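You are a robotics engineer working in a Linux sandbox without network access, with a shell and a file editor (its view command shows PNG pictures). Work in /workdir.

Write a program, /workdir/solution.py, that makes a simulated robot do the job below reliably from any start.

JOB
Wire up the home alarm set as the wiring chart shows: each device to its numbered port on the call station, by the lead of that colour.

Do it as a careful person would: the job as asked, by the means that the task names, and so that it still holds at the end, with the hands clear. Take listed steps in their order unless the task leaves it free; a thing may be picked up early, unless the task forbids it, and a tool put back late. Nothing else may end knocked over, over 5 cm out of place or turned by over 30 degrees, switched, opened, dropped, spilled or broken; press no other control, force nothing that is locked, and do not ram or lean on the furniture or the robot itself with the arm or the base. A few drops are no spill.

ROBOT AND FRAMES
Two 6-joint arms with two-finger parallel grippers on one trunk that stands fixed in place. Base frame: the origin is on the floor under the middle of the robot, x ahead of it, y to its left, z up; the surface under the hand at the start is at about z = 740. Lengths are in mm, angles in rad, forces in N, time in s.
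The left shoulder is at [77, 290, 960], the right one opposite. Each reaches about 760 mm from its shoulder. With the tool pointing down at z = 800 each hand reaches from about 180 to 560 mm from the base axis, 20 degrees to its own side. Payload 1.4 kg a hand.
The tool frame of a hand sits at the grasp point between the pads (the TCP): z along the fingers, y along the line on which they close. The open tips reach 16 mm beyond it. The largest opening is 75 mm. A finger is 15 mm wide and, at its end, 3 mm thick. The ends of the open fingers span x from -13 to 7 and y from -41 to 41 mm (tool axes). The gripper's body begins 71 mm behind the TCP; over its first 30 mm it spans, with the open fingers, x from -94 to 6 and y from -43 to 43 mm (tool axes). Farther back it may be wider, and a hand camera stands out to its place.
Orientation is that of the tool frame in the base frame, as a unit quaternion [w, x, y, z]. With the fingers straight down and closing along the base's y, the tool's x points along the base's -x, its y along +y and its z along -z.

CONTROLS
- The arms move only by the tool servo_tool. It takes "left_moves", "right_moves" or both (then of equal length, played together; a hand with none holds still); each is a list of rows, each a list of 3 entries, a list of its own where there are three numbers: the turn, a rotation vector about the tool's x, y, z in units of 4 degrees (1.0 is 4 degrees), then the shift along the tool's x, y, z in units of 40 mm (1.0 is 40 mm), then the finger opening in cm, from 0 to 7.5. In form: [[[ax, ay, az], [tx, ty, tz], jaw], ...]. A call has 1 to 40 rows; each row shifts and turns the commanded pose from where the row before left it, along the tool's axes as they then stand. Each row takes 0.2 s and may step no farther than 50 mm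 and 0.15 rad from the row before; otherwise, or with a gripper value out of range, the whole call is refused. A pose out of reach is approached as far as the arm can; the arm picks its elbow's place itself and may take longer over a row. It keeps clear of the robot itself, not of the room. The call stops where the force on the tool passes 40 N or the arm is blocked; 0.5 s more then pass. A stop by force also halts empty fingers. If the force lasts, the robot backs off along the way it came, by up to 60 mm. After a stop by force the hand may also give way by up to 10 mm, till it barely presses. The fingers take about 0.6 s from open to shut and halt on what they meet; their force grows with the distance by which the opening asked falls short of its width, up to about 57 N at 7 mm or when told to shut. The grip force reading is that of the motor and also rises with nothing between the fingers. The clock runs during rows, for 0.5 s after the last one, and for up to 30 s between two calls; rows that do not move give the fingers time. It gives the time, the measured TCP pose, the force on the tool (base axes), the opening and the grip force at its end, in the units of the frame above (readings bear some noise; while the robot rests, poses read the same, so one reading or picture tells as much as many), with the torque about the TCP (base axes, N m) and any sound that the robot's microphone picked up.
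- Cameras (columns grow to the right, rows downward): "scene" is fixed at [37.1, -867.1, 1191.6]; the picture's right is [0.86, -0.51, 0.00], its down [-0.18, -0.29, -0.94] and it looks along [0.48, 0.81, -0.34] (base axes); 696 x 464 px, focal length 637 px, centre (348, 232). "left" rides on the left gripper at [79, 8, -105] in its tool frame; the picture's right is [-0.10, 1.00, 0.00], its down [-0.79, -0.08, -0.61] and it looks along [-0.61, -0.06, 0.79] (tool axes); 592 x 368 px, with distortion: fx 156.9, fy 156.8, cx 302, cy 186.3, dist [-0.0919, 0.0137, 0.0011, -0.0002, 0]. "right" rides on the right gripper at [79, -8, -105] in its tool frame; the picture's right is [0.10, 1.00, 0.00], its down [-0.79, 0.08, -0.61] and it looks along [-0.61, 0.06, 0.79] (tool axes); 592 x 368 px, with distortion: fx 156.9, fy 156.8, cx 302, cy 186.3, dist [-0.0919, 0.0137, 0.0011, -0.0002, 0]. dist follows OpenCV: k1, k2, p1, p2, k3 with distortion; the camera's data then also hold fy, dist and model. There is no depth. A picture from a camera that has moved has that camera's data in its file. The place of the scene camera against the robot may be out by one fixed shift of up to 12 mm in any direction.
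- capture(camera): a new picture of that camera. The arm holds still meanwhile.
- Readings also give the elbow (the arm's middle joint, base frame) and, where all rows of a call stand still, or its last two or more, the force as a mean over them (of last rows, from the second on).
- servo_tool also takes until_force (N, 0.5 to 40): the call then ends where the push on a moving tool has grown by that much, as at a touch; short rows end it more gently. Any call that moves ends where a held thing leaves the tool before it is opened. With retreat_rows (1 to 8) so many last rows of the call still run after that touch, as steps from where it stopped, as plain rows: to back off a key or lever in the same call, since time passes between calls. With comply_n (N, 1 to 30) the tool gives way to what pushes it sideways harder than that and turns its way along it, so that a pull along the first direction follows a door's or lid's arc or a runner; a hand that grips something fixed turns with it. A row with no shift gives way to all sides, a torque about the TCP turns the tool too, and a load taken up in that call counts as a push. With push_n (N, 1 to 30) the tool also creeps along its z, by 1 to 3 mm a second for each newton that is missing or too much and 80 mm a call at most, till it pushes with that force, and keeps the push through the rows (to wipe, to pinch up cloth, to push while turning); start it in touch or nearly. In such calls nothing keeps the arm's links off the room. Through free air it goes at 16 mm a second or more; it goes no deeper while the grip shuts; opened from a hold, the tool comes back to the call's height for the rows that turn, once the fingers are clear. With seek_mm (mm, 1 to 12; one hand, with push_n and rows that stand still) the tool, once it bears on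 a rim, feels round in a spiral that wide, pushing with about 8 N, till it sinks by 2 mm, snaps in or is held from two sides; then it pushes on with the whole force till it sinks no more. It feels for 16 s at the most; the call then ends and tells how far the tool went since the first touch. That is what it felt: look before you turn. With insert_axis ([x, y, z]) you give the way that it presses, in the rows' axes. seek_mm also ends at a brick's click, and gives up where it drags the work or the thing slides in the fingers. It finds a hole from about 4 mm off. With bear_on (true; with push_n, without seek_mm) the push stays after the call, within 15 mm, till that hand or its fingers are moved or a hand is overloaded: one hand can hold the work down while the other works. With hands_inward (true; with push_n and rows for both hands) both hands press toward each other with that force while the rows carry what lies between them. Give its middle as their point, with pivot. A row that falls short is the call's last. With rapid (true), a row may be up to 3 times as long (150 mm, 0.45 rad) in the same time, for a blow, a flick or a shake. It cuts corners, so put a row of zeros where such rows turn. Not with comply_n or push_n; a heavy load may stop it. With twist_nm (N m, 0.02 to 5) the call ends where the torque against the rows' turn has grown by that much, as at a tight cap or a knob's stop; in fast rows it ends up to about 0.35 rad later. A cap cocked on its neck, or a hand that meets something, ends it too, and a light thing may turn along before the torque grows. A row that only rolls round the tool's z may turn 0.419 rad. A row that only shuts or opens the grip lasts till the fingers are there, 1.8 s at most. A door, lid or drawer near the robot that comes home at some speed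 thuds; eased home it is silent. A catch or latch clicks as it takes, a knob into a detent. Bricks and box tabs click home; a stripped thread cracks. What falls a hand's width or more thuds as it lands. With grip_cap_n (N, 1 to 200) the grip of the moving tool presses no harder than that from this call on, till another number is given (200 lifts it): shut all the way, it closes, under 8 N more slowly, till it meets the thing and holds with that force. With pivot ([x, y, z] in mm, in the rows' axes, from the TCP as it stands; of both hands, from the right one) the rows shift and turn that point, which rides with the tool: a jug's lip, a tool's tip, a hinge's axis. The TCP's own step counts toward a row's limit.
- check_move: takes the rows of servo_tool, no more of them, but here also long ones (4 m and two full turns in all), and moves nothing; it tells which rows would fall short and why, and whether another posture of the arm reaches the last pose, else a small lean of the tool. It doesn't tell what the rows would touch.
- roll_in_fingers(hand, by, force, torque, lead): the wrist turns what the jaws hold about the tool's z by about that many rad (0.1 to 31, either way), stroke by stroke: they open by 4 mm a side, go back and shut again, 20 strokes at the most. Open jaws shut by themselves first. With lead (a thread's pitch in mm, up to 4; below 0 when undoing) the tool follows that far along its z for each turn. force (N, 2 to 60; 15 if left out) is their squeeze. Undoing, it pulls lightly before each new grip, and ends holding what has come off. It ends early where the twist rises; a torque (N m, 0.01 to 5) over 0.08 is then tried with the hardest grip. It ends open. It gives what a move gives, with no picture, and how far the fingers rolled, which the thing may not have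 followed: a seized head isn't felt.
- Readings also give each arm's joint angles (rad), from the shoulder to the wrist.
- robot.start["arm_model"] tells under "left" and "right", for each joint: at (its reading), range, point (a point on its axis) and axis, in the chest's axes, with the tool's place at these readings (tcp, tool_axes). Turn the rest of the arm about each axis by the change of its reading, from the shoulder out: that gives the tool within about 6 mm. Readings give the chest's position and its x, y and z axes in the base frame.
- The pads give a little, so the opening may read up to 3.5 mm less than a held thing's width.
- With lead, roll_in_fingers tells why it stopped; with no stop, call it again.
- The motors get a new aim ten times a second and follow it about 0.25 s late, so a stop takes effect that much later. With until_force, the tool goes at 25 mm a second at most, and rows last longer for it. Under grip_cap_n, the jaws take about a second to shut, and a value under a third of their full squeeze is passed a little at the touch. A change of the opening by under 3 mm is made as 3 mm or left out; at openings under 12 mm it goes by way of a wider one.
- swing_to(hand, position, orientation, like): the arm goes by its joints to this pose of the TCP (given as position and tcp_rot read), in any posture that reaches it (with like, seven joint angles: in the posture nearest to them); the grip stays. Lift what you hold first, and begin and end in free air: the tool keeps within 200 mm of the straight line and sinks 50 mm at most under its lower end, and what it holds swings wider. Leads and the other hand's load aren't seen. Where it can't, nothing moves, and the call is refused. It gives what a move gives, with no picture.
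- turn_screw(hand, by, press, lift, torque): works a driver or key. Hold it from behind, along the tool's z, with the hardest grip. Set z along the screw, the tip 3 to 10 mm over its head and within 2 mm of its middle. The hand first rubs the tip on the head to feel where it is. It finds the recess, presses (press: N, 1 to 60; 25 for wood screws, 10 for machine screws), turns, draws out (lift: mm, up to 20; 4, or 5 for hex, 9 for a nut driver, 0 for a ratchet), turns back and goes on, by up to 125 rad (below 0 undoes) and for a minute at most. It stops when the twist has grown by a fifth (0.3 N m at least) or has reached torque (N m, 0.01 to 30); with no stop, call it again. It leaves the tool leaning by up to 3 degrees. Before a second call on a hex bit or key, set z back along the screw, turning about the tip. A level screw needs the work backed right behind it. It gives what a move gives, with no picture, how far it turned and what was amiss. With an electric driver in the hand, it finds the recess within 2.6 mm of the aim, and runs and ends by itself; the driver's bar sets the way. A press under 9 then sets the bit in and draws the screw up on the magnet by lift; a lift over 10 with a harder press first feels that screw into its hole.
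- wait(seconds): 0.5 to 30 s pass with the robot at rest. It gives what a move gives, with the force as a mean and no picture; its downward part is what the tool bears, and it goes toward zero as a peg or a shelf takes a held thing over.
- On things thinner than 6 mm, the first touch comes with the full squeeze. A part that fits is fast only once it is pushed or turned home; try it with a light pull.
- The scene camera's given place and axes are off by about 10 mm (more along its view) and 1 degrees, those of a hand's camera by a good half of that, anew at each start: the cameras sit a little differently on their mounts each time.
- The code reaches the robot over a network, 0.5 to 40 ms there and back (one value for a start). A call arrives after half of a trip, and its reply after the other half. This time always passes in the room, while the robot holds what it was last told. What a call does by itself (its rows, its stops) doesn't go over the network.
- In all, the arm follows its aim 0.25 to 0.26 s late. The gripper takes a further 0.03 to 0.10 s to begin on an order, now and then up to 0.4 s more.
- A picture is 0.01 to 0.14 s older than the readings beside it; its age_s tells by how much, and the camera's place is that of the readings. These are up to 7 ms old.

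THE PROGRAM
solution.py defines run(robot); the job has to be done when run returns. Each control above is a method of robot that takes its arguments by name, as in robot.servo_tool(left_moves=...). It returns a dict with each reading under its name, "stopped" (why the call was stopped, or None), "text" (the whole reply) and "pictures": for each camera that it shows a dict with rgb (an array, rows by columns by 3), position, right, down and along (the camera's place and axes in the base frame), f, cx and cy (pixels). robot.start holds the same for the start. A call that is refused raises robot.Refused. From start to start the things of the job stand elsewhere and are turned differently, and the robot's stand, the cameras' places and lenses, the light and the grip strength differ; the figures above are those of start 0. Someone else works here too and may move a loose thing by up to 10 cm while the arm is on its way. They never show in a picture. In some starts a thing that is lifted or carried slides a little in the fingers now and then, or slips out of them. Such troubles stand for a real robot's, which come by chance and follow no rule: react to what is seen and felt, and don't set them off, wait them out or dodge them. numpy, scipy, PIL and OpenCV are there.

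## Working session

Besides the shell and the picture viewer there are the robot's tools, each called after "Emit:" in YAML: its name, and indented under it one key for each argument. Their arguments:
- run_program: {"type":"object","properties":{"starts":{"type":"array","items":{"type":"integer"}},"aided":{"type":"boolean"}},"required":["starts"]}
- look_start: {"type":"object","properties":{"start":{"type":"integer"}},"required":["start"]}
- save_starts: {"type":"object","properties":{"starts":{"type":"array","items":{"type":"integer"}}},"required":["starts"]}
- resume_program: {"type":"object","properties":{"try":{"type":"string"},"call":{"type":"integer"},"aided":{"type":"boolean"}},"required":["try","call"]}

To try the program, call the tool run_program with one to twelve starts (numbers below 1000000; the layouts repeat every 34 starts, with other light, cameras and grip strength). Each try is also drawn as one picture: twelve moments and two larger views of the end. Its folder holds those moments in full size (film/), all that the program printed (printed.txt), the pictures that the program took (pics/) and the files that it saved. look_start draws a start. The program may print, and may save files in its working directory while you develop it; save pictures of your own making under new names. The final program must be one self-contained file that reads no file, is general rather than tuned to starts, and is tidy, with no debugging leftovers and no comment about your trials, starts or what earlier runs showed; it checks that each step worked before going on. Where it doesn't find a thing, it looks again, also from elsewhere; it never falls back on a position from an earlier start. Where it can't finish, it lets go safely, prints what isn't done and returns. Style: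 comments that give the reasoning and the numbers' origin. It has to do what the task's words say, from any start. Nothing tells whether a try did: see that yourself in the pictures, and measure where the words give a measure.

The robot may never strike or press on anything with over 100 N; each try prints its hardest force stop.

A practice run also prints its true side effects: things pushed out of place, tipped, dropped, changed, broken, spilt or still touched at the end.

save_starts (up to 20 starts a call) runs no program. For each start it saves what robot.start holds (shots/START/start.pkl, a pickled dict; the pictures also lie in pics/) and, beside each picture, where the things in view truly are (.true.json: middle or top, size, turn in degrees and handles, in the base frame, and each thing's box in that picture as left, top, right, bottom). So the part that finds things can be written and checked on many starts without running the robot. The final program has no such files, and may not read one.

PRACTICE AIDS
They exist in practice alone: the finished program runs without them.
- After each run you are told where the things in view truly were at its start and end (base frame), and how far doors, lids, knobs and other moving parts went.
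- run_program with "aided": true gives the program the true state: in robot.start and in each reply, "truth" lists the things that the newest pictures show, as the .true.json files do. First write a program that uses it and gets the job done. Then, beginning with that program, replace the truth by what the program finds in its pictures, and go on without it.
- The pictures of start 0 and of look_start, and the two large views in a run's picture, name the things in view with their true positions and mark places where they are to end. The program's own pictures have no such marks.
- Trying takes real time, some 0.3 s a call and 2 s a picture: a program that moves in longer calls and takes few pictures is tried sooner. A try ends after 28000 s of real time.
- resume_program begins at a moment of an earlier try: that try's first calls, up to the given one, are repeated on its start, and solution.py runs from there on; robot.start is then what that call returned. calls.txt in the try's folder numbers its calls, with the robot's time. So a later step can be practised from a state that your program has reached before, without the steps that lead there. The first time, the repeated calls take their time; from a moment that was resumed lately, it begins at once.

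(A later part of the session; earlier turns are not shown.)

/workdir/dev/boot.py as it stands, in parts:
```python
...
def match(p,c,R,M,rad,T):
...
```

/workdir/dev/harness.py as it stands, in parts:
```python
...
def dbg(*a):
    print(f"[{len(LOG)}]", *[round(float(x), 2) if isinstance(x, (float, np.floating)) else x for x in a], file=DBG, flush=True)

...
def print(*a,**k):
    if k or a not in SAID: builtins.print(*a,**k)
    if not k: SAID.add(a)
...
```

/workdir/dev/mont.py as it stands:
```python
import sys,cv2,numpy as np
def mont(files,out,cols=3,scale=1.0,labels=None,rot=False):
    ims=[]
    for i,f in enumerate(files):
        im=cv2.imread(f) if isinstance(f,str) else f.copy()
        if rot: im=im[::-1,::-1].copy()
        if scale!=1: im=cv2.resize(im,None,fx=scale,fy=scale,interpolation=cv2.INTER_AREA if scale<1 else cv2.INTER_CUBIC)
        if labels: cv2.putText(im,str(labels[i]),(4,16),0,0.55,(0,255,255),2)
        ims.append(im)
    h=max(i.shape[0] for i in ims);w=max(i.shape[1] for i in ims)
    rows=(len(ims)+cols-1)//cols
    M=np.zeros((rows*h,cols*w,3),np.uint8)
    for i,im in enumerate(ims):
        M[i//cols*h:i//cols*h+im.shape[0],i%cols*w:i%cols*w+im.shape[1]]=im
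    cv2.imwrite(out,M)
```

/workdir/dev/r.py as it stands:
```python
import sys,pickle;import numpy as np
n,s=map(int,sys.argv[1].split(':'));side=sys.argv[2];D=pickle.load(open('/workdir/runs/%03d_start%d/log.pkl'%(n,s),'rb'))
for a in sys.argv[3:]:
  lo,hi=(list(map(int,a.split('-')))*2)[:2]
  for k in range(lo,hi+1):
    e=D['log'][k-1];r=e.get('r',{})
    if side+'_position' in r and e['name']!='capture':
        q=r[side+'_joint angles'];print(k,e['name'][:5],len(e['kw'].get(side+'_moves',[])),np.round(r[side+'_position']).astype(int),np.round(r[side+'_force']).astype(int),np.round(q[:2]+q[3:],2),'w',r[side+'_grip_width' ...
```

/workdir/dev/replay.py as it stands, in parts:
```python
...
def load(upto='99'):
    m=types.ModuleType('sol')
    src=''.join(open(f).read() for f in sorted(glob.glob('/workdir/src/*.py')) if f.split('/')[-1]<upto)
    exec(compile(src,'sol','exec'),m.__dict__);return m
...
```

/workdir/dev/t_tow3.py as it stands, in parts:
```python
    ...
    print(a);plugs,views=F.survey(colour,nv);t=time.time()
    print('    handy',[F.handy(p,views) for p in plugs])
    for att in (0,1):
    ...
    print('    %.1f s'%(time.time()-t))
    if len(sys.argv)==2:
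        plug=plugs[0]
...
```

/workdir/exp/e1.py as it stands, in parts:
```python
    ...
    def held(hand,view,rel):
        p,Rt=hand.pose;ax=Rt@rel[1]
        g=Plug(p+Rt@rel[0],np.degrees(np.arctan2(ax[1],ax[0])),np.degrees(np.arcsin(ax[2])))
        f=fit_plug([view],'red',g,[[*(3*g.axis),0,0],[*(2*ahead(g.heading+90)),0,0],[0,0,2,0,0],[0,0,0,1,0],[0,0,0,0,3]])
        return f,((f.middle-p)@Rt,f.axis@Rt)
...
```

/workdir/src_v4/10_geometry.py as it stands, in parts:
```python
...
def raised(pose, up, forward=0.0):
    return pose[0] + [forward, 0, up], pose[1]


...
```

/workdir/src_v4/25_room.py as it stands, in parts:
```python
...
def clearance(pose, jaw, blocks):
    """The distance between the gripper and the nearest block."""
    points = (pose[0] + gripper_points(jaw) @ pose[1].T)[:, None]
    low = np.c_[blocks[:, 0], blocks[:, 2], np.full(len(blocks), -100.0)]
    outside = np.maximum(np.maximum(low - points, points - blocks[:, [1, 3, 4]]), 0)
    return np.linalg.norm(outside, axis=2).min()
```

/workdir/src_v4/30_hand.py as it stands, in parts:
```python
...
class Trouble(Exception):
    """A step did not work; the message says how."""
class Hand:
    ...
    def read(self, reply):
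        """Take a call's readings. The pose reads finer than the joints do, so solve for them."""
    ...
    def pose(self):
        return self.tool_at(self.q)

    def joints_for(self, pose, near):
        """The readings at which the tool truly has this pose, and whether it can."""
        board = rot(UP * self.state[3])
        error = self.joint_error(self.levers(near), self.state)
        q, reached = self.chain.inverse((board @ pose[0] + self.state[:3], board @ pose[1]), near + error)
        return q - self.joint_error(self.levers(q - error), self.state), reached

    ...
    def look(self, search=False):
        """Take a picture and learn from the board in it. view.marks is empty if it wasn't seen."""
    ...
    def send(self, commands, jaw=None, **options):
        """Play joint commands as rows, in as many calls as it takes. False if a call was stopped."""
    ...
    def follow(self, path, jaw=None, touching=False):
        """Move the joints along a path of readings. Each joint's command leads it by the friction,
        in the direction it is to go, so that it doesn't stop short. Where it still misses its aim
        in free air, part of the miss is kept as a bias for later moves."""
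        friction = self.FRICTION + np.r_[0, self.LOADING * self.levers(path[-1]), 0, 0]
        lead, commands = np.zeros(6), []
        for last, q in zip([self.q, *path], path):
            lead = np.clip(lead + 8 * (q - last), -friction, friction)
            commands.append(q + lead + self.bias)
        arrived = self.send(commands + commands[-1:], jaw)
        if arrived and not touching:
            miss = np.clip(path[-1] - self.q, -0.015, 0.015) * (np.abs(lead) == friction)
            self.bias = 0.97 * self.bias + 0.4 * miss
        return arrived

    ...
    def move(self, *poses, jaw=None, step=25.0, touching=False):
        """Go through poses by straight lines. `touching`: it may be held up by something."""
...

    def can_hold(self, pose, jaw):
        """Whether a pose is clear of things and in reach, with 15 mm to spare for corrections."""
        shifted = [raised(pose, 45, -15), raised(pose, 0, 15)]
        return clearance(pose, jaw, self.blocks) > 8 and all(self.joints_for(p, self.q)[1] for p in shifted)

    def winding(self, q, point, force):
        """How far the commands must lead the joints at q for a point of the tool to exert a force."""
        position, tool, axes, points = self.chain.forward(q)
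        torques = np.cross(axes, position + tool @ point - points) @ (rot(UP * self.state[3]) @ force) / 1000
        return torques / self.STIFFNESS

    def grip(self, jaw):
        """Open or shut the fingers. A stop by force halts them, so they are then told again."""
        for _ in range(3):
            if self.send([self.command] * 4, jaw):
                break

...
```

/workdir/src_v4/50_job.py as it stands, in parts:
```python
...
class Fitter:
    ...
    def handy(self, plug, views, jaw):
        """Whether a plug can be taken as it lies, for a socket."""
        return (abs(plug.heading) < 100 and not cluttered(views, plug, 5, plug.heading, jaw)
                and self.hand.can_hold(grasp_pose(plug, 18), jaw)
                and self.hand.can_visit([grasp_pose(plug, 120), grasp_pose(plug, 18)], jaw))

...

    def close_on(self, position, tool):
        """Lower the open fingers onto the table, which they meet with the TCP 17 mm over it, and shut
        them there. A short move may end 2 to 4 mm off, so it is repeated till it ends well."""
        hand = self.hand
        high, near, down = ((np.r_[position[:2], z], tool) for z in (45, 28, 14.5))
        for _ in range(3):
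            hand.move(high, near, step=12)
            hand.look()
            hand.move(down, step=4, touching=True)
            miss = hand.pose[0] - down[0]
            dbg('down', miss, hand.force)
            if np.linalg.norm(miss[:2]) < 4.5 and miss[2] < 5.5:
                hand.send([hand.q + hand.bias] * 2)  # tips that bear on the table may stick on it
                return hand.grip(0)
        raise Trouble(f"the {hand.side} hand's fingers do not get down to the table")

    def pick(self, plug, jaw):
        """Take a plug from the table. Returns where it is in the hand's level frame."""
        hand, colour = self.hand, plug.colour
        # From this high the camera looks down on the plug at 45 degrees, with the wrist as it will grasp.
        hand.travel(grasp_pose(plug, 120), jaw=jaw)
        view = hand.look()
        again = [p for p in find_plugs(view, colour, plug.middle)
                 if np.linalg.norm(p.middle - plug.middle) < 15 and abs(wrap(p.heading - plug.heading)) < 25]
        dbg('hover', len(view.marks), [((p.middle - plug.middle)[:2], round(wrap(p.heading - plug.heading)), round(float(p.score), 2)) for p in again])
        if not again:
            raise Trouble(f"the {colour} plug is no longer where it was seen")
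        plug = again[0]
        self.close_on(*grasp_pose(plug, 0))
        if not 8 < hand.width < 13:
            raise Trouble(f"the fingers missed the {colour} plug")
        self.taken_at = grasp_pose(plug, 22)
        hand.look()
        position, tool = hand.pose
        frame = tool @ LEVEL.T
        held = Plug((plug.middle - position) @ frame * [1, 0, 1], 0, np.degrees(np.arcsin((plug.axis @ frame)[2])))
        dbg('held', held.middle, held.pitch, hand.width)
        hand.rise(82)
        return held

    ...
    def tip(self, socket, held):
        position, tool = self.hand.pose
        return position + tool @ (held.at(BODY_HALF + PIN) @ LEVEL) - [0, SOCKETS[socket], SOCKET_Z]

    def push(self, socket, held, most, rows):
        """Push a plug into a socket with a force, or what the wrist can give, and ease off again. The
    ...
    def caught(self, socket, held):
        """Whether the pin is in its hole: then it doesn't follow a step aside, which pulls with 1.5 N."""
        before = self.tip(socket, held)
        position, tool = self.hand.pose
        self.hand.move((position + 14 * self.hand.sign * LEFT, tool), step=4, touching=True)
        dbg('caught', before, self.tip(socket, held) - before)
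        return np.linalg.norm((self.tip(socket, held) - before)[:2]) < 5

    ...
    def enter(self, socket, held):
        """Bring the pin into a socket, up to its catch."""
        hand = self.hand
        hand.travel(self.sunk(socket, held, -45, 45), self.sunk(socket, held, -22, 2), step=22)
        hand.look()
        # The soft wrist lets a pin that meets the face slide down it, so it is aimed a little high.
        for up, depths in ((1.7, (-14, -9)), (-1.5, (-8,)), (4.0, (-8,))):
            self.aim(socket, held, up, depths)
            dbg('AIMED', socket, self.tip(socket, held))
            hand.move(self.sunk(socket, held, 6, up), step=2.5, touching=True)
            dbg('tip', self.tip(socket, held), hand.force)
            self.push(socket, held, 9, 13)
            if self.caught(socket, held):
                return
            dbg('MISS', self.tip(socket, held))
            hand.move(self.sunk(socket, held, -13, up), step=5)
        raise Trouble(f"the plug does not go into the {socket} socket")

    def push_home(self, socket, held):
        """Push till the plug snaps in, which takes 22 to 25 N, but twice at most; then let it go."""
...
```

```bash
cd /workdir; for s in 49 50 51 52 56 58; do grep -B3 MISS runs/028_start$s/dbg.txt | grep -v '^--' | cut -c1-120 | sed "s/^/$s /" ; done
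```

```text
49 [287] tip [ 0.2 -0.1 -1.2] [-6.3 -3.4  2.5]
49 [288] pushed 9 9 [ 0.8 -0.3 -1.3] [-5.7 -3.1  1.2] True
49 [289] caught [ 0.8 -0.3 -1.3] [ -0.6 -14.3  -1.8]
49 [289] MISS [  0.2 -14.6  -3. ]
49 [299] tip [ 0.7 -3.1 -6. ] [-5.  -3.5  2.2]
49 [300] pushed 9 9 [ 1.3 -3.  -5.1] [-4.4 -2.5  1.4] True
49 [301] caught [ 1.3 -3.  -5.1] [ -0.6 -16.2  -4.6]
49 [301] MISS [  0.6 -19.2  -9.7]
50 [210] tip [ 2.  -0.6 -0.7] [-5.1 -1.8  1.2]
50 [211] pushed 9 9 [ 3.2 -0.5 -0.8] [-3.5 -1.8  0.6] True
50 [212] caught [ 3.2 -0.5 -0.8] [ -1.5 -14.8  -2.7]
50 [212] MISS [  1.7 -15.3  -3.5]
51 [168] tip [ 4.8 -0.6  2. ] [-5.3  3.5  1.4]
51 [169] pushed 9 9 [ 5.2 -0.8  2.5] [-3.8  1.5  0.4] True
51 [170] caught [ 5.2 -0.8  2.5] [-0.2 14.1 -1.5]
51 [170] MISS [ 5.  13.4  1. ]
51 [176] tip [ 6.8 -1.1 -0.4] [-3.9  3.5  2.2]
51 [177] pushed 9 9 [8.3 0.2 0.5] [-3.1  1.  -0.6] True
51 [178] caught [8.3 0.2 0.5] [-2.3 14.3 -3.4]
51 [178] MISS [ 6.  14.5 -2.9]
51 [186] tip [ 5.  -0.1  4.4] [-3.8  3.2  1.6]
51 [187] pushed 9 9 [6.1 1.  5. ] [-3.4  1.2  2.7] True
51 [188] caught [6.1 1.  5. ] [-1.6 14.6 -2. ]
51 [188] MISS [ 4.5 15.6  3. ]
51 [306] tip [ 2.1 -0.1  0.5] [-6.  -2.9  1.7]
51 [307] pushed 9 9 [ 2.6 -0.6  0.7] [-4.8 -0.5  2.4] True
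51 [308] caught [ 2.6 -0.6  0.7] [ -0.2 -14.6  -0.9]
51 [308] MISS [  2.4 -15.2  -0.1]
52 [718] tip [ 2.7 -0.  -0.6] [-5.4  0.5  1.9]
52 [719] pushed 9 9 [ 3.8 -0.6 -0.5] [-2.3  0.8  1.8] True
52 [720] caught [ 3.8 -0.6 -0.5] [ -3.4 -14.3  -1.8]
52 [720] MISS [  0.5 -14.9  -2.3]
56 [57] tip [ 4.2 -0.4 -0.4] [-5.7  5.1  1.3]
56 [58] pushed 9 9 [ 4.8 -0.3 -0.1] [-4.3  3.1  0.6] True
56 [59] caught [ 4.8 -0.3 -0.1] [-1.4 14.  -2.3]
56 [59] MISS [ 3.4 13.7 -2.4]
56 [338] tip [ 3.5 -0.1 -1.6] [-4.9 -1.5  2.4]
56 [339] pushed 9 9 [ 4.7  0.1 -1.7] [-2.5  0.2 -0.6] True
56 [340] caught [ 4.7  0.1 -1.7] [ -2.2 -12.6  -2.8]
56 [340] MISS [  2.5 -12.5  -4.5]
58 [341] tip [ 2.8 -0.8  1. ] [-5.7 -3.8  1.8]
58 [342] pushed 9 9 [ 3.3 -0.7  1.5] [-6.3 -3.4  1.5] True
58 [343] caught [ 3.3 -0.7  1.5] [ -0.8 -14.5  -2.1]
58 [343] MISS [  2.5 -15.2  -0.6]
```

```bash
cd /workdir; cat > dev/t_elbow.py <<'EOF'
import sys,glob,pickle;import numpy as np
A=[]
for n in map(int,sys.argv[1:]):
  for d in sorted(glob.glob('/workdir/runs/%03d_*'%n)):
    try:D=pickle.load(open(d+'/log.pkl','rb'))
    except: continue
    for k,e in enumerate(D['log']):
        r=e.get('r',{})
        for side in ('left','right'):
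            if side+'_moves' in e['kw'] and side+'_force' in r:
                q=r[side+'_joint angles'];p=r[side+'_position']
                A.append([n,int(d.split('start')[1]),k+1,q[3],np.linalg.norm(r[side+'_force']),p[2]-740,bool(r['stopped']) and 'force' in r['stopped'],q[5],q[4]])
A=np.array(A,float)
for lo in np.arange(0.2,1.5,0.1):
    m=(A[:,3]>=lo)&(A[:,3]<lo+0.1)
    if m.any():print('%.1f'%lo,m.sum(),np.percentile(A[m,4],[50,90,100]).round(0),int(A[m,6].sum()),sorted(set(A[m,1].astype(int)))[:14] if lo<0.95 else '')
EOF
python dev/t_elbow.py 23 24 25 26 27 28 | sed 's/np.int64//g; s/[()]//g'
```

```text
0.4 9 [10. 31. 38.] 2 [52]
0.5 35 [ 9. 12. 41.] 4 [7, 52]
0.6 58 [ 5. 10. 13.] 0 [7, 19, 26, 51, 52, 58]
0.7 44 [ 5. 10. 12.] 0 [5, 13, 19, 23, 26, 51, 52, 58]
0.8 24 [ 3.  6. 11.] 0 [2, 8, 23, 52]
0.9 47 [ 5. 10. 12.] 0 [2, 3, 8, 10, 13, 23, 52, 58]
1.0 67 [ 6. 10. 11.] 0 
1.1 46 [ 4.  9. 10.] 0 
1.2 47 [ 5.  8. 11.] 0 
1.3 164 [ 5.  8. 11.] 0 
1.4 212 [ 6.  8. 10.] 0 
```

```bash
cd /workdir; ls -d runs/*start18 runs/*start52; grep -n -E "tow|down|survey|cord|TROUBLE|stop" runs/028_start52/dbg.txt | awk -F'[][]' '$2>255 && $2<640' | cut -d: -f2- | cut -c1-190 | head -70
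```

```text
runs/013_start18
runs/028_start52
[268] survey blue 2 [(array([ 227., -420.]), 20, 0.88, 47), (array([ 243., -469.]), 17, 0.85, 47)]
[268] tow blue 0 25 25 0 1 50 0 [ 122.5 -455.4   18. ] [-166.1 -256.3   23. ]
[270] cord 1.0 [ 2.7 -5.5  0. ]
[273] down [-3.   1.7  7. ] [ 0.1 -1.1  7.7]
[276] down [ 0.8 -0.1  7.1] [ 3.2 -1.5  6.3]
[279] down [-3.6  1.3  7.2] [ 5.6 -2.5  7.1]
[279] TROUBLE the right hand's fingers do not get down to the table
[286] survey blue 2 [(array([ 226., -420.]), 20, 0.88, 47), (array([ 243., -470.]), 19, 0.84, 47)]
[286] tow blue 0 25 25 0 1 50 0 [ 121.8 -455.7   18. ] [-166.  -275.7   23. ]
[288] cord 1.0 [ 2.2 -4.6  0. ]
[291] down [0.4 2.3 6.5] [ 3.7 -2.7  8.1]
[294] down [2.1 1.6 6.5] [-7.6  3.6  3.8]
[297] down [3.7 0.7 6. ] [-6.6  3.1  5. ]
[297] TROUBLE the right hand's fingers do not get down to the table
[304] survey blue 2 [(array([ 242., -470.]), 19, 0.85, 47), (array([ 225., -420.]), 19, 0.85, 47)]
[304] tow blue 0 23 25 0 1 50 0 [ 130.1 -451.7   18. ] [-165.9 -233.9   23. ]
[306] cord 1.0 [  4.8 -10.4   0. ]
[309] down [0.1 0.2 9.9] [ 7.8 -4.4  1.8]
[312] down [ 7.8 -2.   7.4] [-10.2   4.1   2.1]
[315] down [3.9 1.2 9.8] [ 8.7 -4.7  1.1]
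[315] TROUBLE the right hand's fingers do not get down to the table
[322] survey blue 2 [(array([ 159., -409.]), 22, 0.83, 47), (array([ 170., -450.]), 19, 0.6, 47)]
[322] tow blue 0 25 10 0 1 50 0 [  59.6 -453.7   18. ] [-165.9 -234.6   23. ]
[324] cord 0.09 [ 3.8 -9.1  0. ]
[324] TROUBLE the blue cord is no longer where it was seen
[333] survey blue 3 [(array([ 226., -420.]), 20, 0.86, 47), (array([ 242., -469.]), 19, 0.8, 47)]
[335] TROUBLE the blue plug is no longer where it was seen
[344] survey blue 3 [(array([ 226., -420.]), 22, 0.85, 47), (array([ 242., -469.]), 17, 0.73, 47)]
[344] tow blue 0 23 25 -25 1 50 0 [ 132.6 -454.9   18. ] [-165.9 -235.7   23. ]
[346] cord 1.01 [ 0.2 -4.9  0. ]
[349] down [2.2 1.7 5.6] [-0.8 -0.4  5.6]
[352] down [4.7 0.3 6.1] [-8.5  3.3  1.8]
[355] down [0.  1.8 5.5] [-1.7  1.2  6.4]
[355] TROUBLE the right hand's fingers do not get down to the table
[366] survey blue 4 [(array([ 243., -469.]), 17, 0.85, 47), (array([ 226., -420.]), 22, 0.84, 47)]
[366] tow blue 0 23 25 0 1 50 0 [ 132.3 -455.1   18. ] [-165.7 -255.7   23. ]
[368] cord 0.02 [-1.7  3.8  0. ]
[368] TROUBLE the blue cord is no longer where it was seen
[375] survey blue 2 [(array([ 226., -420.]), 21, 0.85, 47), (array([ 243., -469.]), 16, 0.8, 47)]
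[375] tow blue 0 23 25 0 1 50 0 [ 132.  -455.2   18. ] [-165.7 -254.6   23. ]
[377] cord 0.01 [-1.   2.2  0. ]
[377] TROUBLE the blue cord is no longer where it was seen
[384] survey blue 2 [(array([ 226., -420.]), 22, 0.83, 47), (array([ 242., -469.]), 17, 0.83, 47)]
[384] tow blue 0 23 25 0 1 50 0 [ 132.6 -455.7   18. ] [-165.7 -277.    23. ]
[386] cord 1.01 [ 2.4 -5.9  0. ]
[389] down [-5.4  4.3  9.2] [ 9.  -4.2  2.1]
[392] down [-2.4  1.9  5.9] [-6.1  3.4  4.9]
[395] down [-2.8  2.   6.1] [-10.9   6.2   4.7]
[395] TROUBLE the right hand's fingers do not get down to the table
[399]   ! servo_tool stopped in row 2 (right hand): the force on the tool passed its limit at 40 N (the readings are from after the stop); the commanded pose is now the measured one | stops 
[399] TROUBLE the right hand did not get to its place
[402]   ! servo_tool stopped in row 4 (right hand): the force on the tool passed its limit at 40 N (the readings are from after the stop); the commanded pose is now the measured one | stops 
[406] survey blue 2 [(array([ 242., -469.]), 19, 0.89, 47), (array([ 226., -420.]), 22, 0.81, 47)]
[406] tow blue 0 23 25 0 1 50 0 [ 131.9 -454.7   18. ] [-165.7 -255.7   23. ]
[408] cord 0.02 [ 0.5 -1.1  0. ]
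[408] TROUBLE the blue cord is no longer where it was seen
[417] survey blue 3 [(array([ 225., -420.]), 22, 0.84, 47), (array([ 242., -469.]), 17, 0.79, 47)]
[417] tow blue 0 25 25 -25 1 50 0 [ 122.7 -459.6   18. ] [-165.6 -276.6   23. ]
[419] cord 1.01 [ 0.1 -2.8  0. ]
[422] down [-0.   1.3  5.6] [-10.3   5.4   4.4]
[425] down [ 0.5 -0.4  4.7] [-4.4  2.7  5.5]
[427] cord width 0.0
[438] survey blue 3 [(array([ 224., -420.]), 21, 0.88, 47), (array([ 241., -468.]), 16, 0.62, 47)]
[438] tow blue 0 23 25 0 1 50 0 [ 130.  -455.3   18. ] [-165.6 -233.    23. ]
[440] cord 0.65 [  5.4 -10.7   0. ]
[443] down [ 3.8 -0.1  7.9] [-5.3  1.8  3.4]
[446]   ! servo_tool stopped in row 6 (right hand): the force on the tool passed its limit at 40 N (the readings are from after the stop); the commanded pose is now the measured one | stops 
[446] down [ 4.7 -1.  11.9] [ 4.  -2.8  0.8]
[449]   ! servo_tool stopped in row 6 (right hand): the force on the tool passed its limit at 40 N (the readings are from after the stop); the commanded pose is now the measured one | stops 
[449] down [11.6 -4.4 14.7] [ 4.2 -1.6  1.6]
```

```bash
cd /workdir; cat > dev/t_elbow2.py <<'EOF'
import sys,glob,pickle,re;import numpy as np
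for n in map(int,sys.argv[1:]):
  for d in sorted(glob.glob('/workdir/runs/%03d_*'%n)):
    try:D=pickle.load(open(d+'/log.pkl','rb'))
    except: continue
    if d.endswith('52'):continue
    L=[(int(m[1]),m[2]) for m in (re.match(r'\[(\d+)\]\s+(.*)',l) for l in open(d+'/dbg.txt')) if m]
    G={}
    for k,e in enumerate(D['log']):
        r=e.get('r',{})
        for side in ('left','right'):
            if side+'_moves' in e['kw'] and side+'_force' in r:
                q=r[side+'_joint angles']
                if q[3]<0.9:
                    last=[l for l in L if l[0]<=k and l[1].startswith(('tow','handy','gap','board'))][-1]
                    G.setdefault(last,[]).append(q[3])
    for l,q in G.items():print(n,d.split('start')[1],l[0],l[1][:60],len(q),min(q))
print(D['start']['arm_model']['left']['range'])
EOF
python dev/t_elbow2.py 23 24 25 26 27 28
```

```text
23 19 391 tow blue 1 29 10 0 1 50 0 [  96.1 -372.3   18. ] [-197.8 -40 5 0.66
23 23 226 tow green 0 27 10 0 1 50 0 [ 46.2 359.4  18. ] [-194.3  256. 5 0.74
23 23 425 gap port 4 [-4.7  0.2  0.1] -0.03 6 1 0.81
23 8 175 tow green 1 27 10 0 1 50 0 [ 55.1 391.   18. ] [-193.3  414. 2 0.869
25 19 309 tow blue 1 29 10 0 1 50 0 [  96.4 -373.3   18. ] [-197.3 -40 5 0.62
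25 23 84 tow green 0 27 10 0 1 50 0 [ 47.1 360.   18. ] [-187.3  256. 5 0.735
25 23 224 tow blue 0 25 25 0 1 50 0 [  67.6 -394.2   18. ] [-178.1 -25 3 0.862
25 26 80 tow green 1 29 25 25 1 50 0 [169.3 409.7  18. ] [-186.   404 5 0.625
26 13 65 gap port 1 [ 1.5  0.5 -0.4] 0.9 8 1 0.782
26 2 224 tow blue 0 25 10 0 1 50 0 [  74.3 -400.9   18. ] [-177.3 -25 1 0.866
26 5 63 gap port 1 [-0.6 -1.3  1.1] 0.55 8 1 0.78
26 7 119 tow green 1 25 42 25 1 50 0 [157.8 435.6  18. ] [-182.9  404 5 0.597
28 51 326 tow blue 1 25 10 0 1 50 0 [  96.6 -414.6   18. ] [-177.2 -40 6 0.656
28 58 260 tow blue 1 27 10 0 1 50 0 [  46.  -356.7   18. ] [-187.2 -40 6 0.675
[[-2.58309, 3.01942], [-1.53589, 2.05949], [0.0, 0.0], [0.03491, 3.05433], [-1.53589, 1.53589], [0.03491, 3.10669], [-2.05949, 2.05949]]
```

```bash
cd /workdir; python - <<'EOF'
import re
p='src/30_hand.py';s=open(p).read()
old=s[s.index('    def can_hold'):s.index('    def winding')]
new='''    def can_hold(self, pose, jaw):
        """Whether a pose is clear of things and in reach, with 15 mm to spare for corrections.
        With the elbow bent by less than 0.6 rad, the arm neither follows nor feels well."""
        shifted = (self.joints_for(p, self.q) for p in (raised(pose, 45, -15), raised(pose, 0, 15)))
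        return clearance(pose, jaw, self.blocks) > 8 and all(reached and q[2] > 0.6 for q, reached in shifted)

'''
open(p,'w').write(s.replace(old,new))
p='dev/t_tow3.py';s=open(p).read()
s=s.replace("F.handy(p,views)","F.handy(p,views,30.)").replace("if len(sys.argv)==2:","if 0:")
open(p,'w').write(s)
EOF
python build.py dev; for x in 25:19:309 25:23:84 25:23:224 25:26:80 26:2:224 26:7:119 28:51:326 28:58:260 28:52:268; do IFS=: read n s c <<< $x; grep "^\[$c\] survey" runs/0${n}_start$s/dbg.txt | cut -c1-24 | sed "s/^/$x /"; done
```

```text
1236 lines
25:19:309 [309] survey blue 2 [(ar
25:23:84 [84] survey green 2 [(ar
25:23:224 [224] survey blue 2 [(ar
25:26:80 [80] survey green 2 [(ar
26:2:224 [224] survey blue 2 [(ar
26:7:119 [119] survey green 2 [(a
28:51:326 [326] survey blue 2 [(ar
28:58:260 [260] survey blue 2 [(ar
28:52:268 [268] survey blue 2 [(ar
```

```bash
cd /workdir; for x in 25:19:309:2:6 25:23:84:2:2 25:23:224:2:6 25:26:80:2:2 26:2:224:2:6 26:7:119:2:2 28:51:326:2:6 28:58:260:2:6 28:52:268:2:6; do (python dev/t_tow3.py $x > /tmp/tt_$x.txt 2>&1 &) ; done; sleep 100; cat /tmp/tt_*.txt | cut -c1-150; nproc
```

```text
25:19:309:2:6
    survey blue 2 [(array([ 205., -444.]), -35, 0.94, 47), (array([ 235., -402.]), -36, 0.8, 47)]
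    handy [np.False_, True]
    tow blue 1 27 25 0 1 50 0 [ 104. -378.   18.] [-188. -407.   23.]
    tow blue 1 27 25 0 1 50 0 [ 104. -378.   18.] [-188. -427.   23.]
    6.6 s
25:23:224:2:6
    survey blue 2 [(array([ 155., -327.]), 38, 0.82, 47), (array([ 187., -367.]), 38, 0.78, 47)]
    handy [False, False]
    tow blue 0 25 25 0 1 50 0 [  68. -394.   18.] [-178. -252.   23.]
    tow blue 0 27 25 0 1 50 0 [  60. -401.   18.] [-188. -273.   23.]
    5.4 s
25:23:84:2:2
    survey green 2 [(array([170., 400.]), -4, 0.73, 47), (array([166., 348.]), -5, 0.67, 47)]
    handy [np.False_, True]
    tow green 0 25 25 0 1 50 0 [ 56. 360.  18.] [-178.  257.   23.]
    tow green 0 29 10 0 1 50 0 [ 37. 360.  18.] [-197.  276.   23.]
    2.6 s
25:26:80:2:2
    survey green 2 [(array([244., 285.]), -29, 0.67, 47), (array([271., 329.]), -30, 0.65, 47)]
    handy [np.False_, np.False_]
    tow green 1 29 42 0 1 50 0 [165. 413.  18.] [-186.  405.   23.]
    tow green 1 29 42 0 1 50 0 [165. 413.  18.] [-186.  425.   23.]
    3.1 s
26:2:224:2:6
    survey blue 2 [(array([ 158., -491.]), -23, 0.92, 47), (array([ 176., -441.]), -20, 0.92, 47)]
    handy [True, np.False_]
    tow blue 0 25 10 0 1 50 0 [  74. -401.   18.] [-177. -255.   23.]
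    tow blue 0 27 10 0 1 50 0 [  65. -398.   18.] [-179. -276.   23.]
    5.1 s
26:7:119:2:2
    survey green 2 [(array([245., 342.]), -21, 0.77, 47), (array([264., 392.]), -21, 0.74, 47)]
    handy [np.False_, np.False_]
    tow green 1 27 42 25 1 50 0 [149. 439.  18.] [-193.  404.   23.]
    tow green 1 27 42 25 1 50 0 [149. 439.  18.] [-193.  424.   23.]
    2.0 s
28:51:326:2:6
    survey blue 2 [(array([ 205., -431.]), -12, 0.82, 47), (array([ 215., -381.]), -11, 0.73, 47)]
    handy [np.False_, True]
    tow blue 1 27 10 0 1 50 0 [  87. -413.   18.] [-182. -409.   23.]
    tow blue 1 27 10 0 1 50 0 [  87. -413.   18.] [-182. -429.   23.]
    4.3 s
28:52:268:2:6
    survey blue 2 [(array([ 227., -420.]), 20, 0.88, 47), (array([ 243., -469.]), 17, 0.85, 47)]
    handy [False, np.False_]
    tow blue 0 25 25 -25 1 50 0 [ 122. -455.   18.] [-166. -256.   23.]
    tow blue 0 27 25 -25 1 50 0 [ 113. -460.   18.] [-166. -277.   23.]
    4.4 s
28:58:260:2:6
    survey blue 2 [(array([ 157., -401.]), -24, 0.96, 47), (array([ 177., -354.]), -24, 0.91, 47)]
    handy [np.False_, np.False_]
    tow blue 1 25 25 0 1 50 0 [  54. -360.   18.] [-178. -405.   23.]
    tow blue 1 29 10 0 1 50 0 [  37. -352.   18.] [-197. -425.   23.]
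    5.3 s
2
```

```bash
cd /workdir; python dev/m.py 3 c 28:52 270 272 275 419 421 424; python dev/r.py 28:52 right 269-279 418-430
```

```text
269 servo 9 [ 591 -513  782] [ 5 -2  0] [-0.42  1.2   0.75  0.84  1.24 -0.89] w 21.3  
271 servo 5 [ 600 -521  776] [2 0 3] [-0.43  1.25  0.7   0.83  1.24 -0.9 ] w 21.3  
273 servo 6 [ 596 -520  765] [ 0 -1  8] [-0.43  1.25  0.72  0.81  1.24 -0.89] w 21.1  
274 servo 7 [ 598 -521  771] [-2  1  2] [-0.43  1.25  0.7   0.82  1.24 -0.9 ] w 21.3  
276 servo 5 [ 599 -522  766] [ 3 -2  6] [-0.43  1.26  0.71  0.8   1.23 -0.9 ] w 21.1  
277 servo 7 [ 595 -519  766] [ 2 -1  3] [-0.43  1.25  0.71  0.82  1.24 -0.89] w 21.1  
279 servo 4 [ 595 -521  765] [ 6 -2  7] [-0.43  1.25  0.72  0.82  1.24 -0.89] w 21.1  
418 servo 22 [ 593 -518  797] [1 0 1] [-0.41  1.09  0.94  0.64  1.38 -0.48] w 21.1  
420 servo 4 [ 593 -522  768] [-3  2  2] [-0.42  1.14  0.95  0.58  1.37 -0.48] w 21.1  
422 servo 4 [ 597 -523  767] [-10   5   4] [-0.41  1.15  0.93  0.57  1.38 -0.48] w 21.1  
423 servo 8 [ 597 -524  775] [0 1 2] [-0.42  1.14  0.92  0.59  1.38 -0.48] w 21.1  
425 servo 5 [ 597 -524  766] [-4  3  6] [-0.42  1.16  0.93  0.57  1.38 -0.48] w 21.1  
426 servo 2 [ 603 -525  775] [-8  3  0] [-0.41  1.15  0.92  0.57  1.38 -0.48] w 21.1  
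427 servo 4 [ 603 -525  775] [-7  3  0] [-0.41  1.15  0.92  0.57  1.38 -0.48] w 0.0  
428 servo 3 [ 606 -526  803] [ 0  1 -3] [-0.41  1.13  0.83  0.66  1.38 -0.48] w 0.0  
429 servo 33 [ 311 -329  768] [ 0 -2  2] [-0.11  0.2   2.59  0.    1.62  0.16] w 0.0  
```

View /workdir/view/m.png

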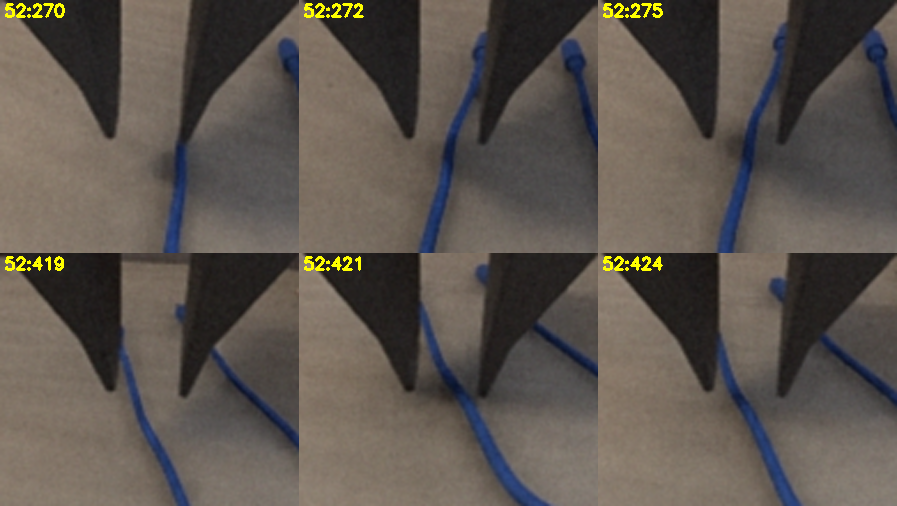

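```bash
cd /workdir; cat > dev/t_ease.py <<'EOF'
import sys,glob,pickle,re;import numpy as np
np.set_printoptions(precision=1,suppress=True,linewidth=200)
A=[]
for n in map(int,sys.argv[1:]):
  for d in sorted(glob.glob('/workdir/runs/%03d_*'%n)):
    try:D=pickle.load(open(d+'/log.pkl','rb'))
    except: continue
    L=[(int(m[1]),m[2]) for m in (re.match(r'\[(\d+)\]\s+(.*)',l) for l in open(d+'/dbg.txt')) if m]
    for k,l in L:
        if l.startswith('down'):
            e=D['log'][k];side='left' if 'left_moves' in e['kw'] else 'right'
            if len(e['kw'].get(side+'_moves',[]))==2:
                a,b,c=[np.array(D['log'][i]['r'][side+'_position']) for i in (k-1,k,k+1)]
                miss=np.array(l.split('[')[1].split(']')[0].split(),float)
                A.append([int(d.split('start')[1]),k,*miss,*(b-a),*(c-b),D['log'][k]['r'][side+'_joint angles'][3]*10,D['log'][k+1]['r'][side+'_grip_width']])
A=np.array(A);print(len(A))
for p in (0,5,25,50,75,95,100):print(p,np.percentile(A[:,2:],p,axis=0))
print(A[A[:,7]>2])
EOF
python dev/t_ease.py 27 28
```

```text
90
0 [-2.7 -2.3  0.9 -0.3 -2.2  0.1 -1.8 -1.  -0.4  7.3  0. ]
5 [-1.7 -1.6  1.9 -0.2 -1.8  0.2 -0.8 -0.8 -0.1 10.   0.8]
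25 [-0.6 -0.9  2.4  0.  -0.6  0.4 -0.1 -0.2  0.  19.8  2.6]
50 [ 0.1 -0.2  2.7  0.2  0.   0.6  0.1  0.   0.1 24.9 10.2]
75 [ 0.8  0.5  3.2  0.4  0.5  1.   0.2  0.4  0.2 25.9 10.6]
95 [ 1.7  1.9  4.3  0.9  1.6  1.5  0.5  0.8  0.4 27.1 10.6]
100 [ 4.3  2.6  5.2  5.8  2.4  9.3  1.   2.6  1.9 27.8 10.6]
[[ 52.  425.    0.5  -0.4   4.7   5.8  -0.1   9.3  -0.1  -0.3   0.    9.2   0. ]
 [ 52.  600.    3.   -0.7   3.2   4.2  -1.3   8.    1.   -0.2   1.9   9.4   0. ]
 [ 52.  625.    0.1   1.2   5.2  -0.1  -0.2   2.2   0.7   0.    0.3   8.1   1.4]]
```

```bash
cd /workdir; cat runs/02[2-8]_*/dbg.txt | grep "cord width" | awk '{print $4}' | sort -n | uniq -c | awk '{printf "%s:%s ", $2,$1}'; echo; grep -l "cord width 0.[0-4]" runs/02[2-8]_*/dbg.txt; grep -A1 "cord width 0.[0-4]" runs/02[2-8]_*/dbg.txt | cut -c1-200; cat dev/t_tows.py
```

```text
0.0:12 0.3:1 0.4:2 0.7:1 1.0:1 1.2:3 1.3:2 1.4:2 1.5:1 1.6:4 1.7:6 1.8:1 1.9:6 2.0:8 2.1:7 2.2:7 2.3:18 2.4:7 2.5:11 2.6:9 2.7:13 4.5:1 4.6:1 5.0:1 5.3:1 10.4:1 10.5:5 10.6:3 10.8:1 
runs/022_start19/dbg.txt
runs/023_start26/dbg.txt
runs/025_start10/dbg.txt
runs/025_start19/dbg.txt
runs/026_start1/dbg.txt
runs/026_start12/dbg.txt
runs/026_start14/dbg.txt
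runs/026_start5/dbg.txt
runs/026_start7/dbg.txt
runs/028_start49/dbg.txt
runs/028_start52/dbg.txt
runs/028_start56/dbg.txt
runs/028_start58/dbg.txt
runs/022_start19/dbg.txt:[90] cord width 0.4
runs/022_start19/dbg.txt-[91] TROUBLE the left hand has no clear way to [-168.  323.   53.]
--
runs/023_start26/dbg.txt:[135] cord width 0.0
runs/023_start26/dbg.txt-[145] survey green 2 [(array([-28., 358.]), 13, 0.96, 47), (array([-56., 368.]), 1, 0.83, 47)]
--
runs/025_start10/dbg.txt:[285] cord width 0.0
runs/025_start10/dbg.txt-[292] survey blue 1 [(array([ -33., -270.]), -64, 0.97, 47), (array([ -45., -315.]), -56, 0.96, 47)]
--
runs/025_start19/dbg.txt:[91] cord width 0.4
runs/025_start19/dbg.txt-[100] survey green 2 [(array([-50., 307.]), 69, 1.01, 47), (array([-14., 284.]), 73, 0.99, 47)]
--
runs/025_start19/dbg.txt:[106] cord width 0.0
runs/025_start19/dbg.txt-[117] survey green 3 [(array([-37., 314.]), 48, 1.0, 47), (array([-65., 180.]), 13, 0.98, 47)]
--
runs/026_start1/dbg.txt:[96] cord width 0.0
runs/026_start1/dbg.txt-[103] survey green 1 [(array([-87., 299.]), 26, 0.97, 32), (array([-70., 376.]), 24, 0.96, 35)]
--
runs/026_start12/dbg.txt:[203] cord width 0.0
runs/026_start12/dbg.txt-[211] survey blue 1 [(array([ -43., -371.]), 10, 0.93, 47), (array([ -36., -331.]), 7, 0.89, 47)]
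--
runs/026_start14/dbg.txt:[226] cord width 0.0
runs/026_start14/dbg.txt-[234] survey blue 1 [(array([ -52., -344.]), -8, 0.99, 47), (array([ -64., -297.]), -17, 0.97, 47)]
--
runs/026_start5/dbg.txt:[205] cord width 0.0
runs/026_start5/dbg.txt-[212] survey blue 1 [(array([ -77., -325.]), 13, 0.91, 47), (array([ -79., -364.]), 20, 0.9, 47)]
--
runs/026_start7/dbg.txt:[125] cord width 0.0
runs/026_start7/dbg.txt-[132] survey green 1 [(array([-74., 398.]), -4, 0.96, 47), (array([-39., 339.]), -2, 0.93, 47)]
--
runs/028_start49/dbg.txt:[214] cord width 0.0
runs/028_start49/dbg.txt-[223] survey blue 2 [(array([ -48., -316.]), -2, 0.83, 47)]
--
runs/028_start52/dbg.txt:[427] cord width 0.0
runs/028_start52/dbg.txt-[438] survey blue 3 [(array([ 224., -420.]), 21, 0.88, 47), (array([ 241., -468.]), 16, 0.62, 47)]
--
runs/028_start52/dbg.txt:[602] cord width 0.0
runs/028_start52/dbg.txt-[620] survey blue 6 [(array([ 243., -467.]), 21, 0.97, 47), (array([ 229., -420.]), 24, 0.96, 47)]
--
runs/028_start56/dbg.txt:[268] cord width 0.0
runs/028_start56/dbg.txt-[275] survey blue 1 [(array([ -49., -345.]), 2, 0.95, 42), (array([ -71., -384.]), 12, 0.93, 47)]
--
runs/028_start58/dbg.txt:[115] cord width 0.3
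runs/028_start58/dbg.txt-[122] survey green 1 [(array([-79., 293.]), 19, 0.97, 47), (array([-58., 367.]), 20, 0.95, 47)]
import sys,glob,re
for n in map(int,sys.argv[1:]):
  for d in sorted(glob.glob('/workdir/runs/%03d_*'%n),key=lambda d:int(d.split('start')[1])):
    L=[re.sub(r'array|[\[\]\(\)]|\.(?=[,\]])','',l) for l in open(d+'/dbg.txt') if re.search(r'\] (survey|tow|TROUBLE|held)',l)]
    def P(l):
        v=[float(x) for x in l.replace(',',' ').split()[4:]];return ' '.join('(%d,%d,h%d)'%tuple(v[i:i+3]) for i in range(0,len(v),5))
    for i,l in enumerate(L):
        w=l.split()
        if w[1]=='tow' and i+2<len(L) and L[i+1].split()[1]=='survey':
            print(d.split('start')[1]+':'+w[0],w[2][0],P(L[i-1]),'n%s k%s t%s s%s sh%s a%s'%tuple(w[3:9]),'to %.0f,%.0f'%tuple(map(float,w[-3:-1])),'=>',P(L[i+1]),L[i+2].split()[1])
```

```bash
cd /workdir; python - <<'EOF'
p='src/30_hand.py';s=open(p).read()
s=s.replace("""            self.bias = 0.97 * self.bias + 0.4 * miss
""","""            self.bias = np.clip(0.97 * self.bias + 0.4 * miss, -self.FRICTION, self.FRICTION)
""")
open(p,'w').write(s)
p='src/50_job.py';s=open(p).read()
old=s[s.index('    def close_on'):s.index('    def pick')]
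new='''    def close_on(self, position, tool):
        """Lower the open fingers onto the table, which they meet with the TCP 17 mm over it, and shut
        them there. A short move may end 2 to 4 mm off, so it is repeated till it ends well. Fingers that
        end at the same slight height again and again are on the table; on a plug they would be 12 mm up."""
        hand = self.hand
        high, near, down = ((np.r_[position[:2], z], tool) for z in (45, 28, 14.5))
        for short_by in (5.5, 7.0, 9.0):
            hand.move(high, near, step=12)
            hand.look()
            hand.move(down, step=4, touching=True)
            miss = hand.pose[0] - down[0]
            dbg('down', miss, hand.force, hand.bias * 1000)
            if np.linalg.norm(miss[:2]) < 4.5 and miss[2] < short_by:
                hand.send([hand.q + hand.bias] * 2)  # tips that bear on the table may stick on it
                return hand.grip(0)
        raise Trouble(f"the {hand.side} hand's fingers do not get down to the table")

'''
s=s.replace(old,new)
s=s.replace("""            self.push(socket, held, 9, 13)
            if self.caught(socket, held):
                return
            dbg('MISS', self.tip(socket, held))
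""","""            self.push(socket, held, 9, 13)
            depth = self.tip(socket, held)[0]
            if self.caught(socket, held):
                return
            dbg('MISS', self.tip(socket, held))
            # A pin that misses gets 2.5 mm into the socket's mouth at most, so it is no longer than that.
            held.middle[0] -= np.clip(depth - 2.5, 0, 3)
""")
open(p,'w').write(s)
EOF
python build.py dev
```

```text
1240 lines
```

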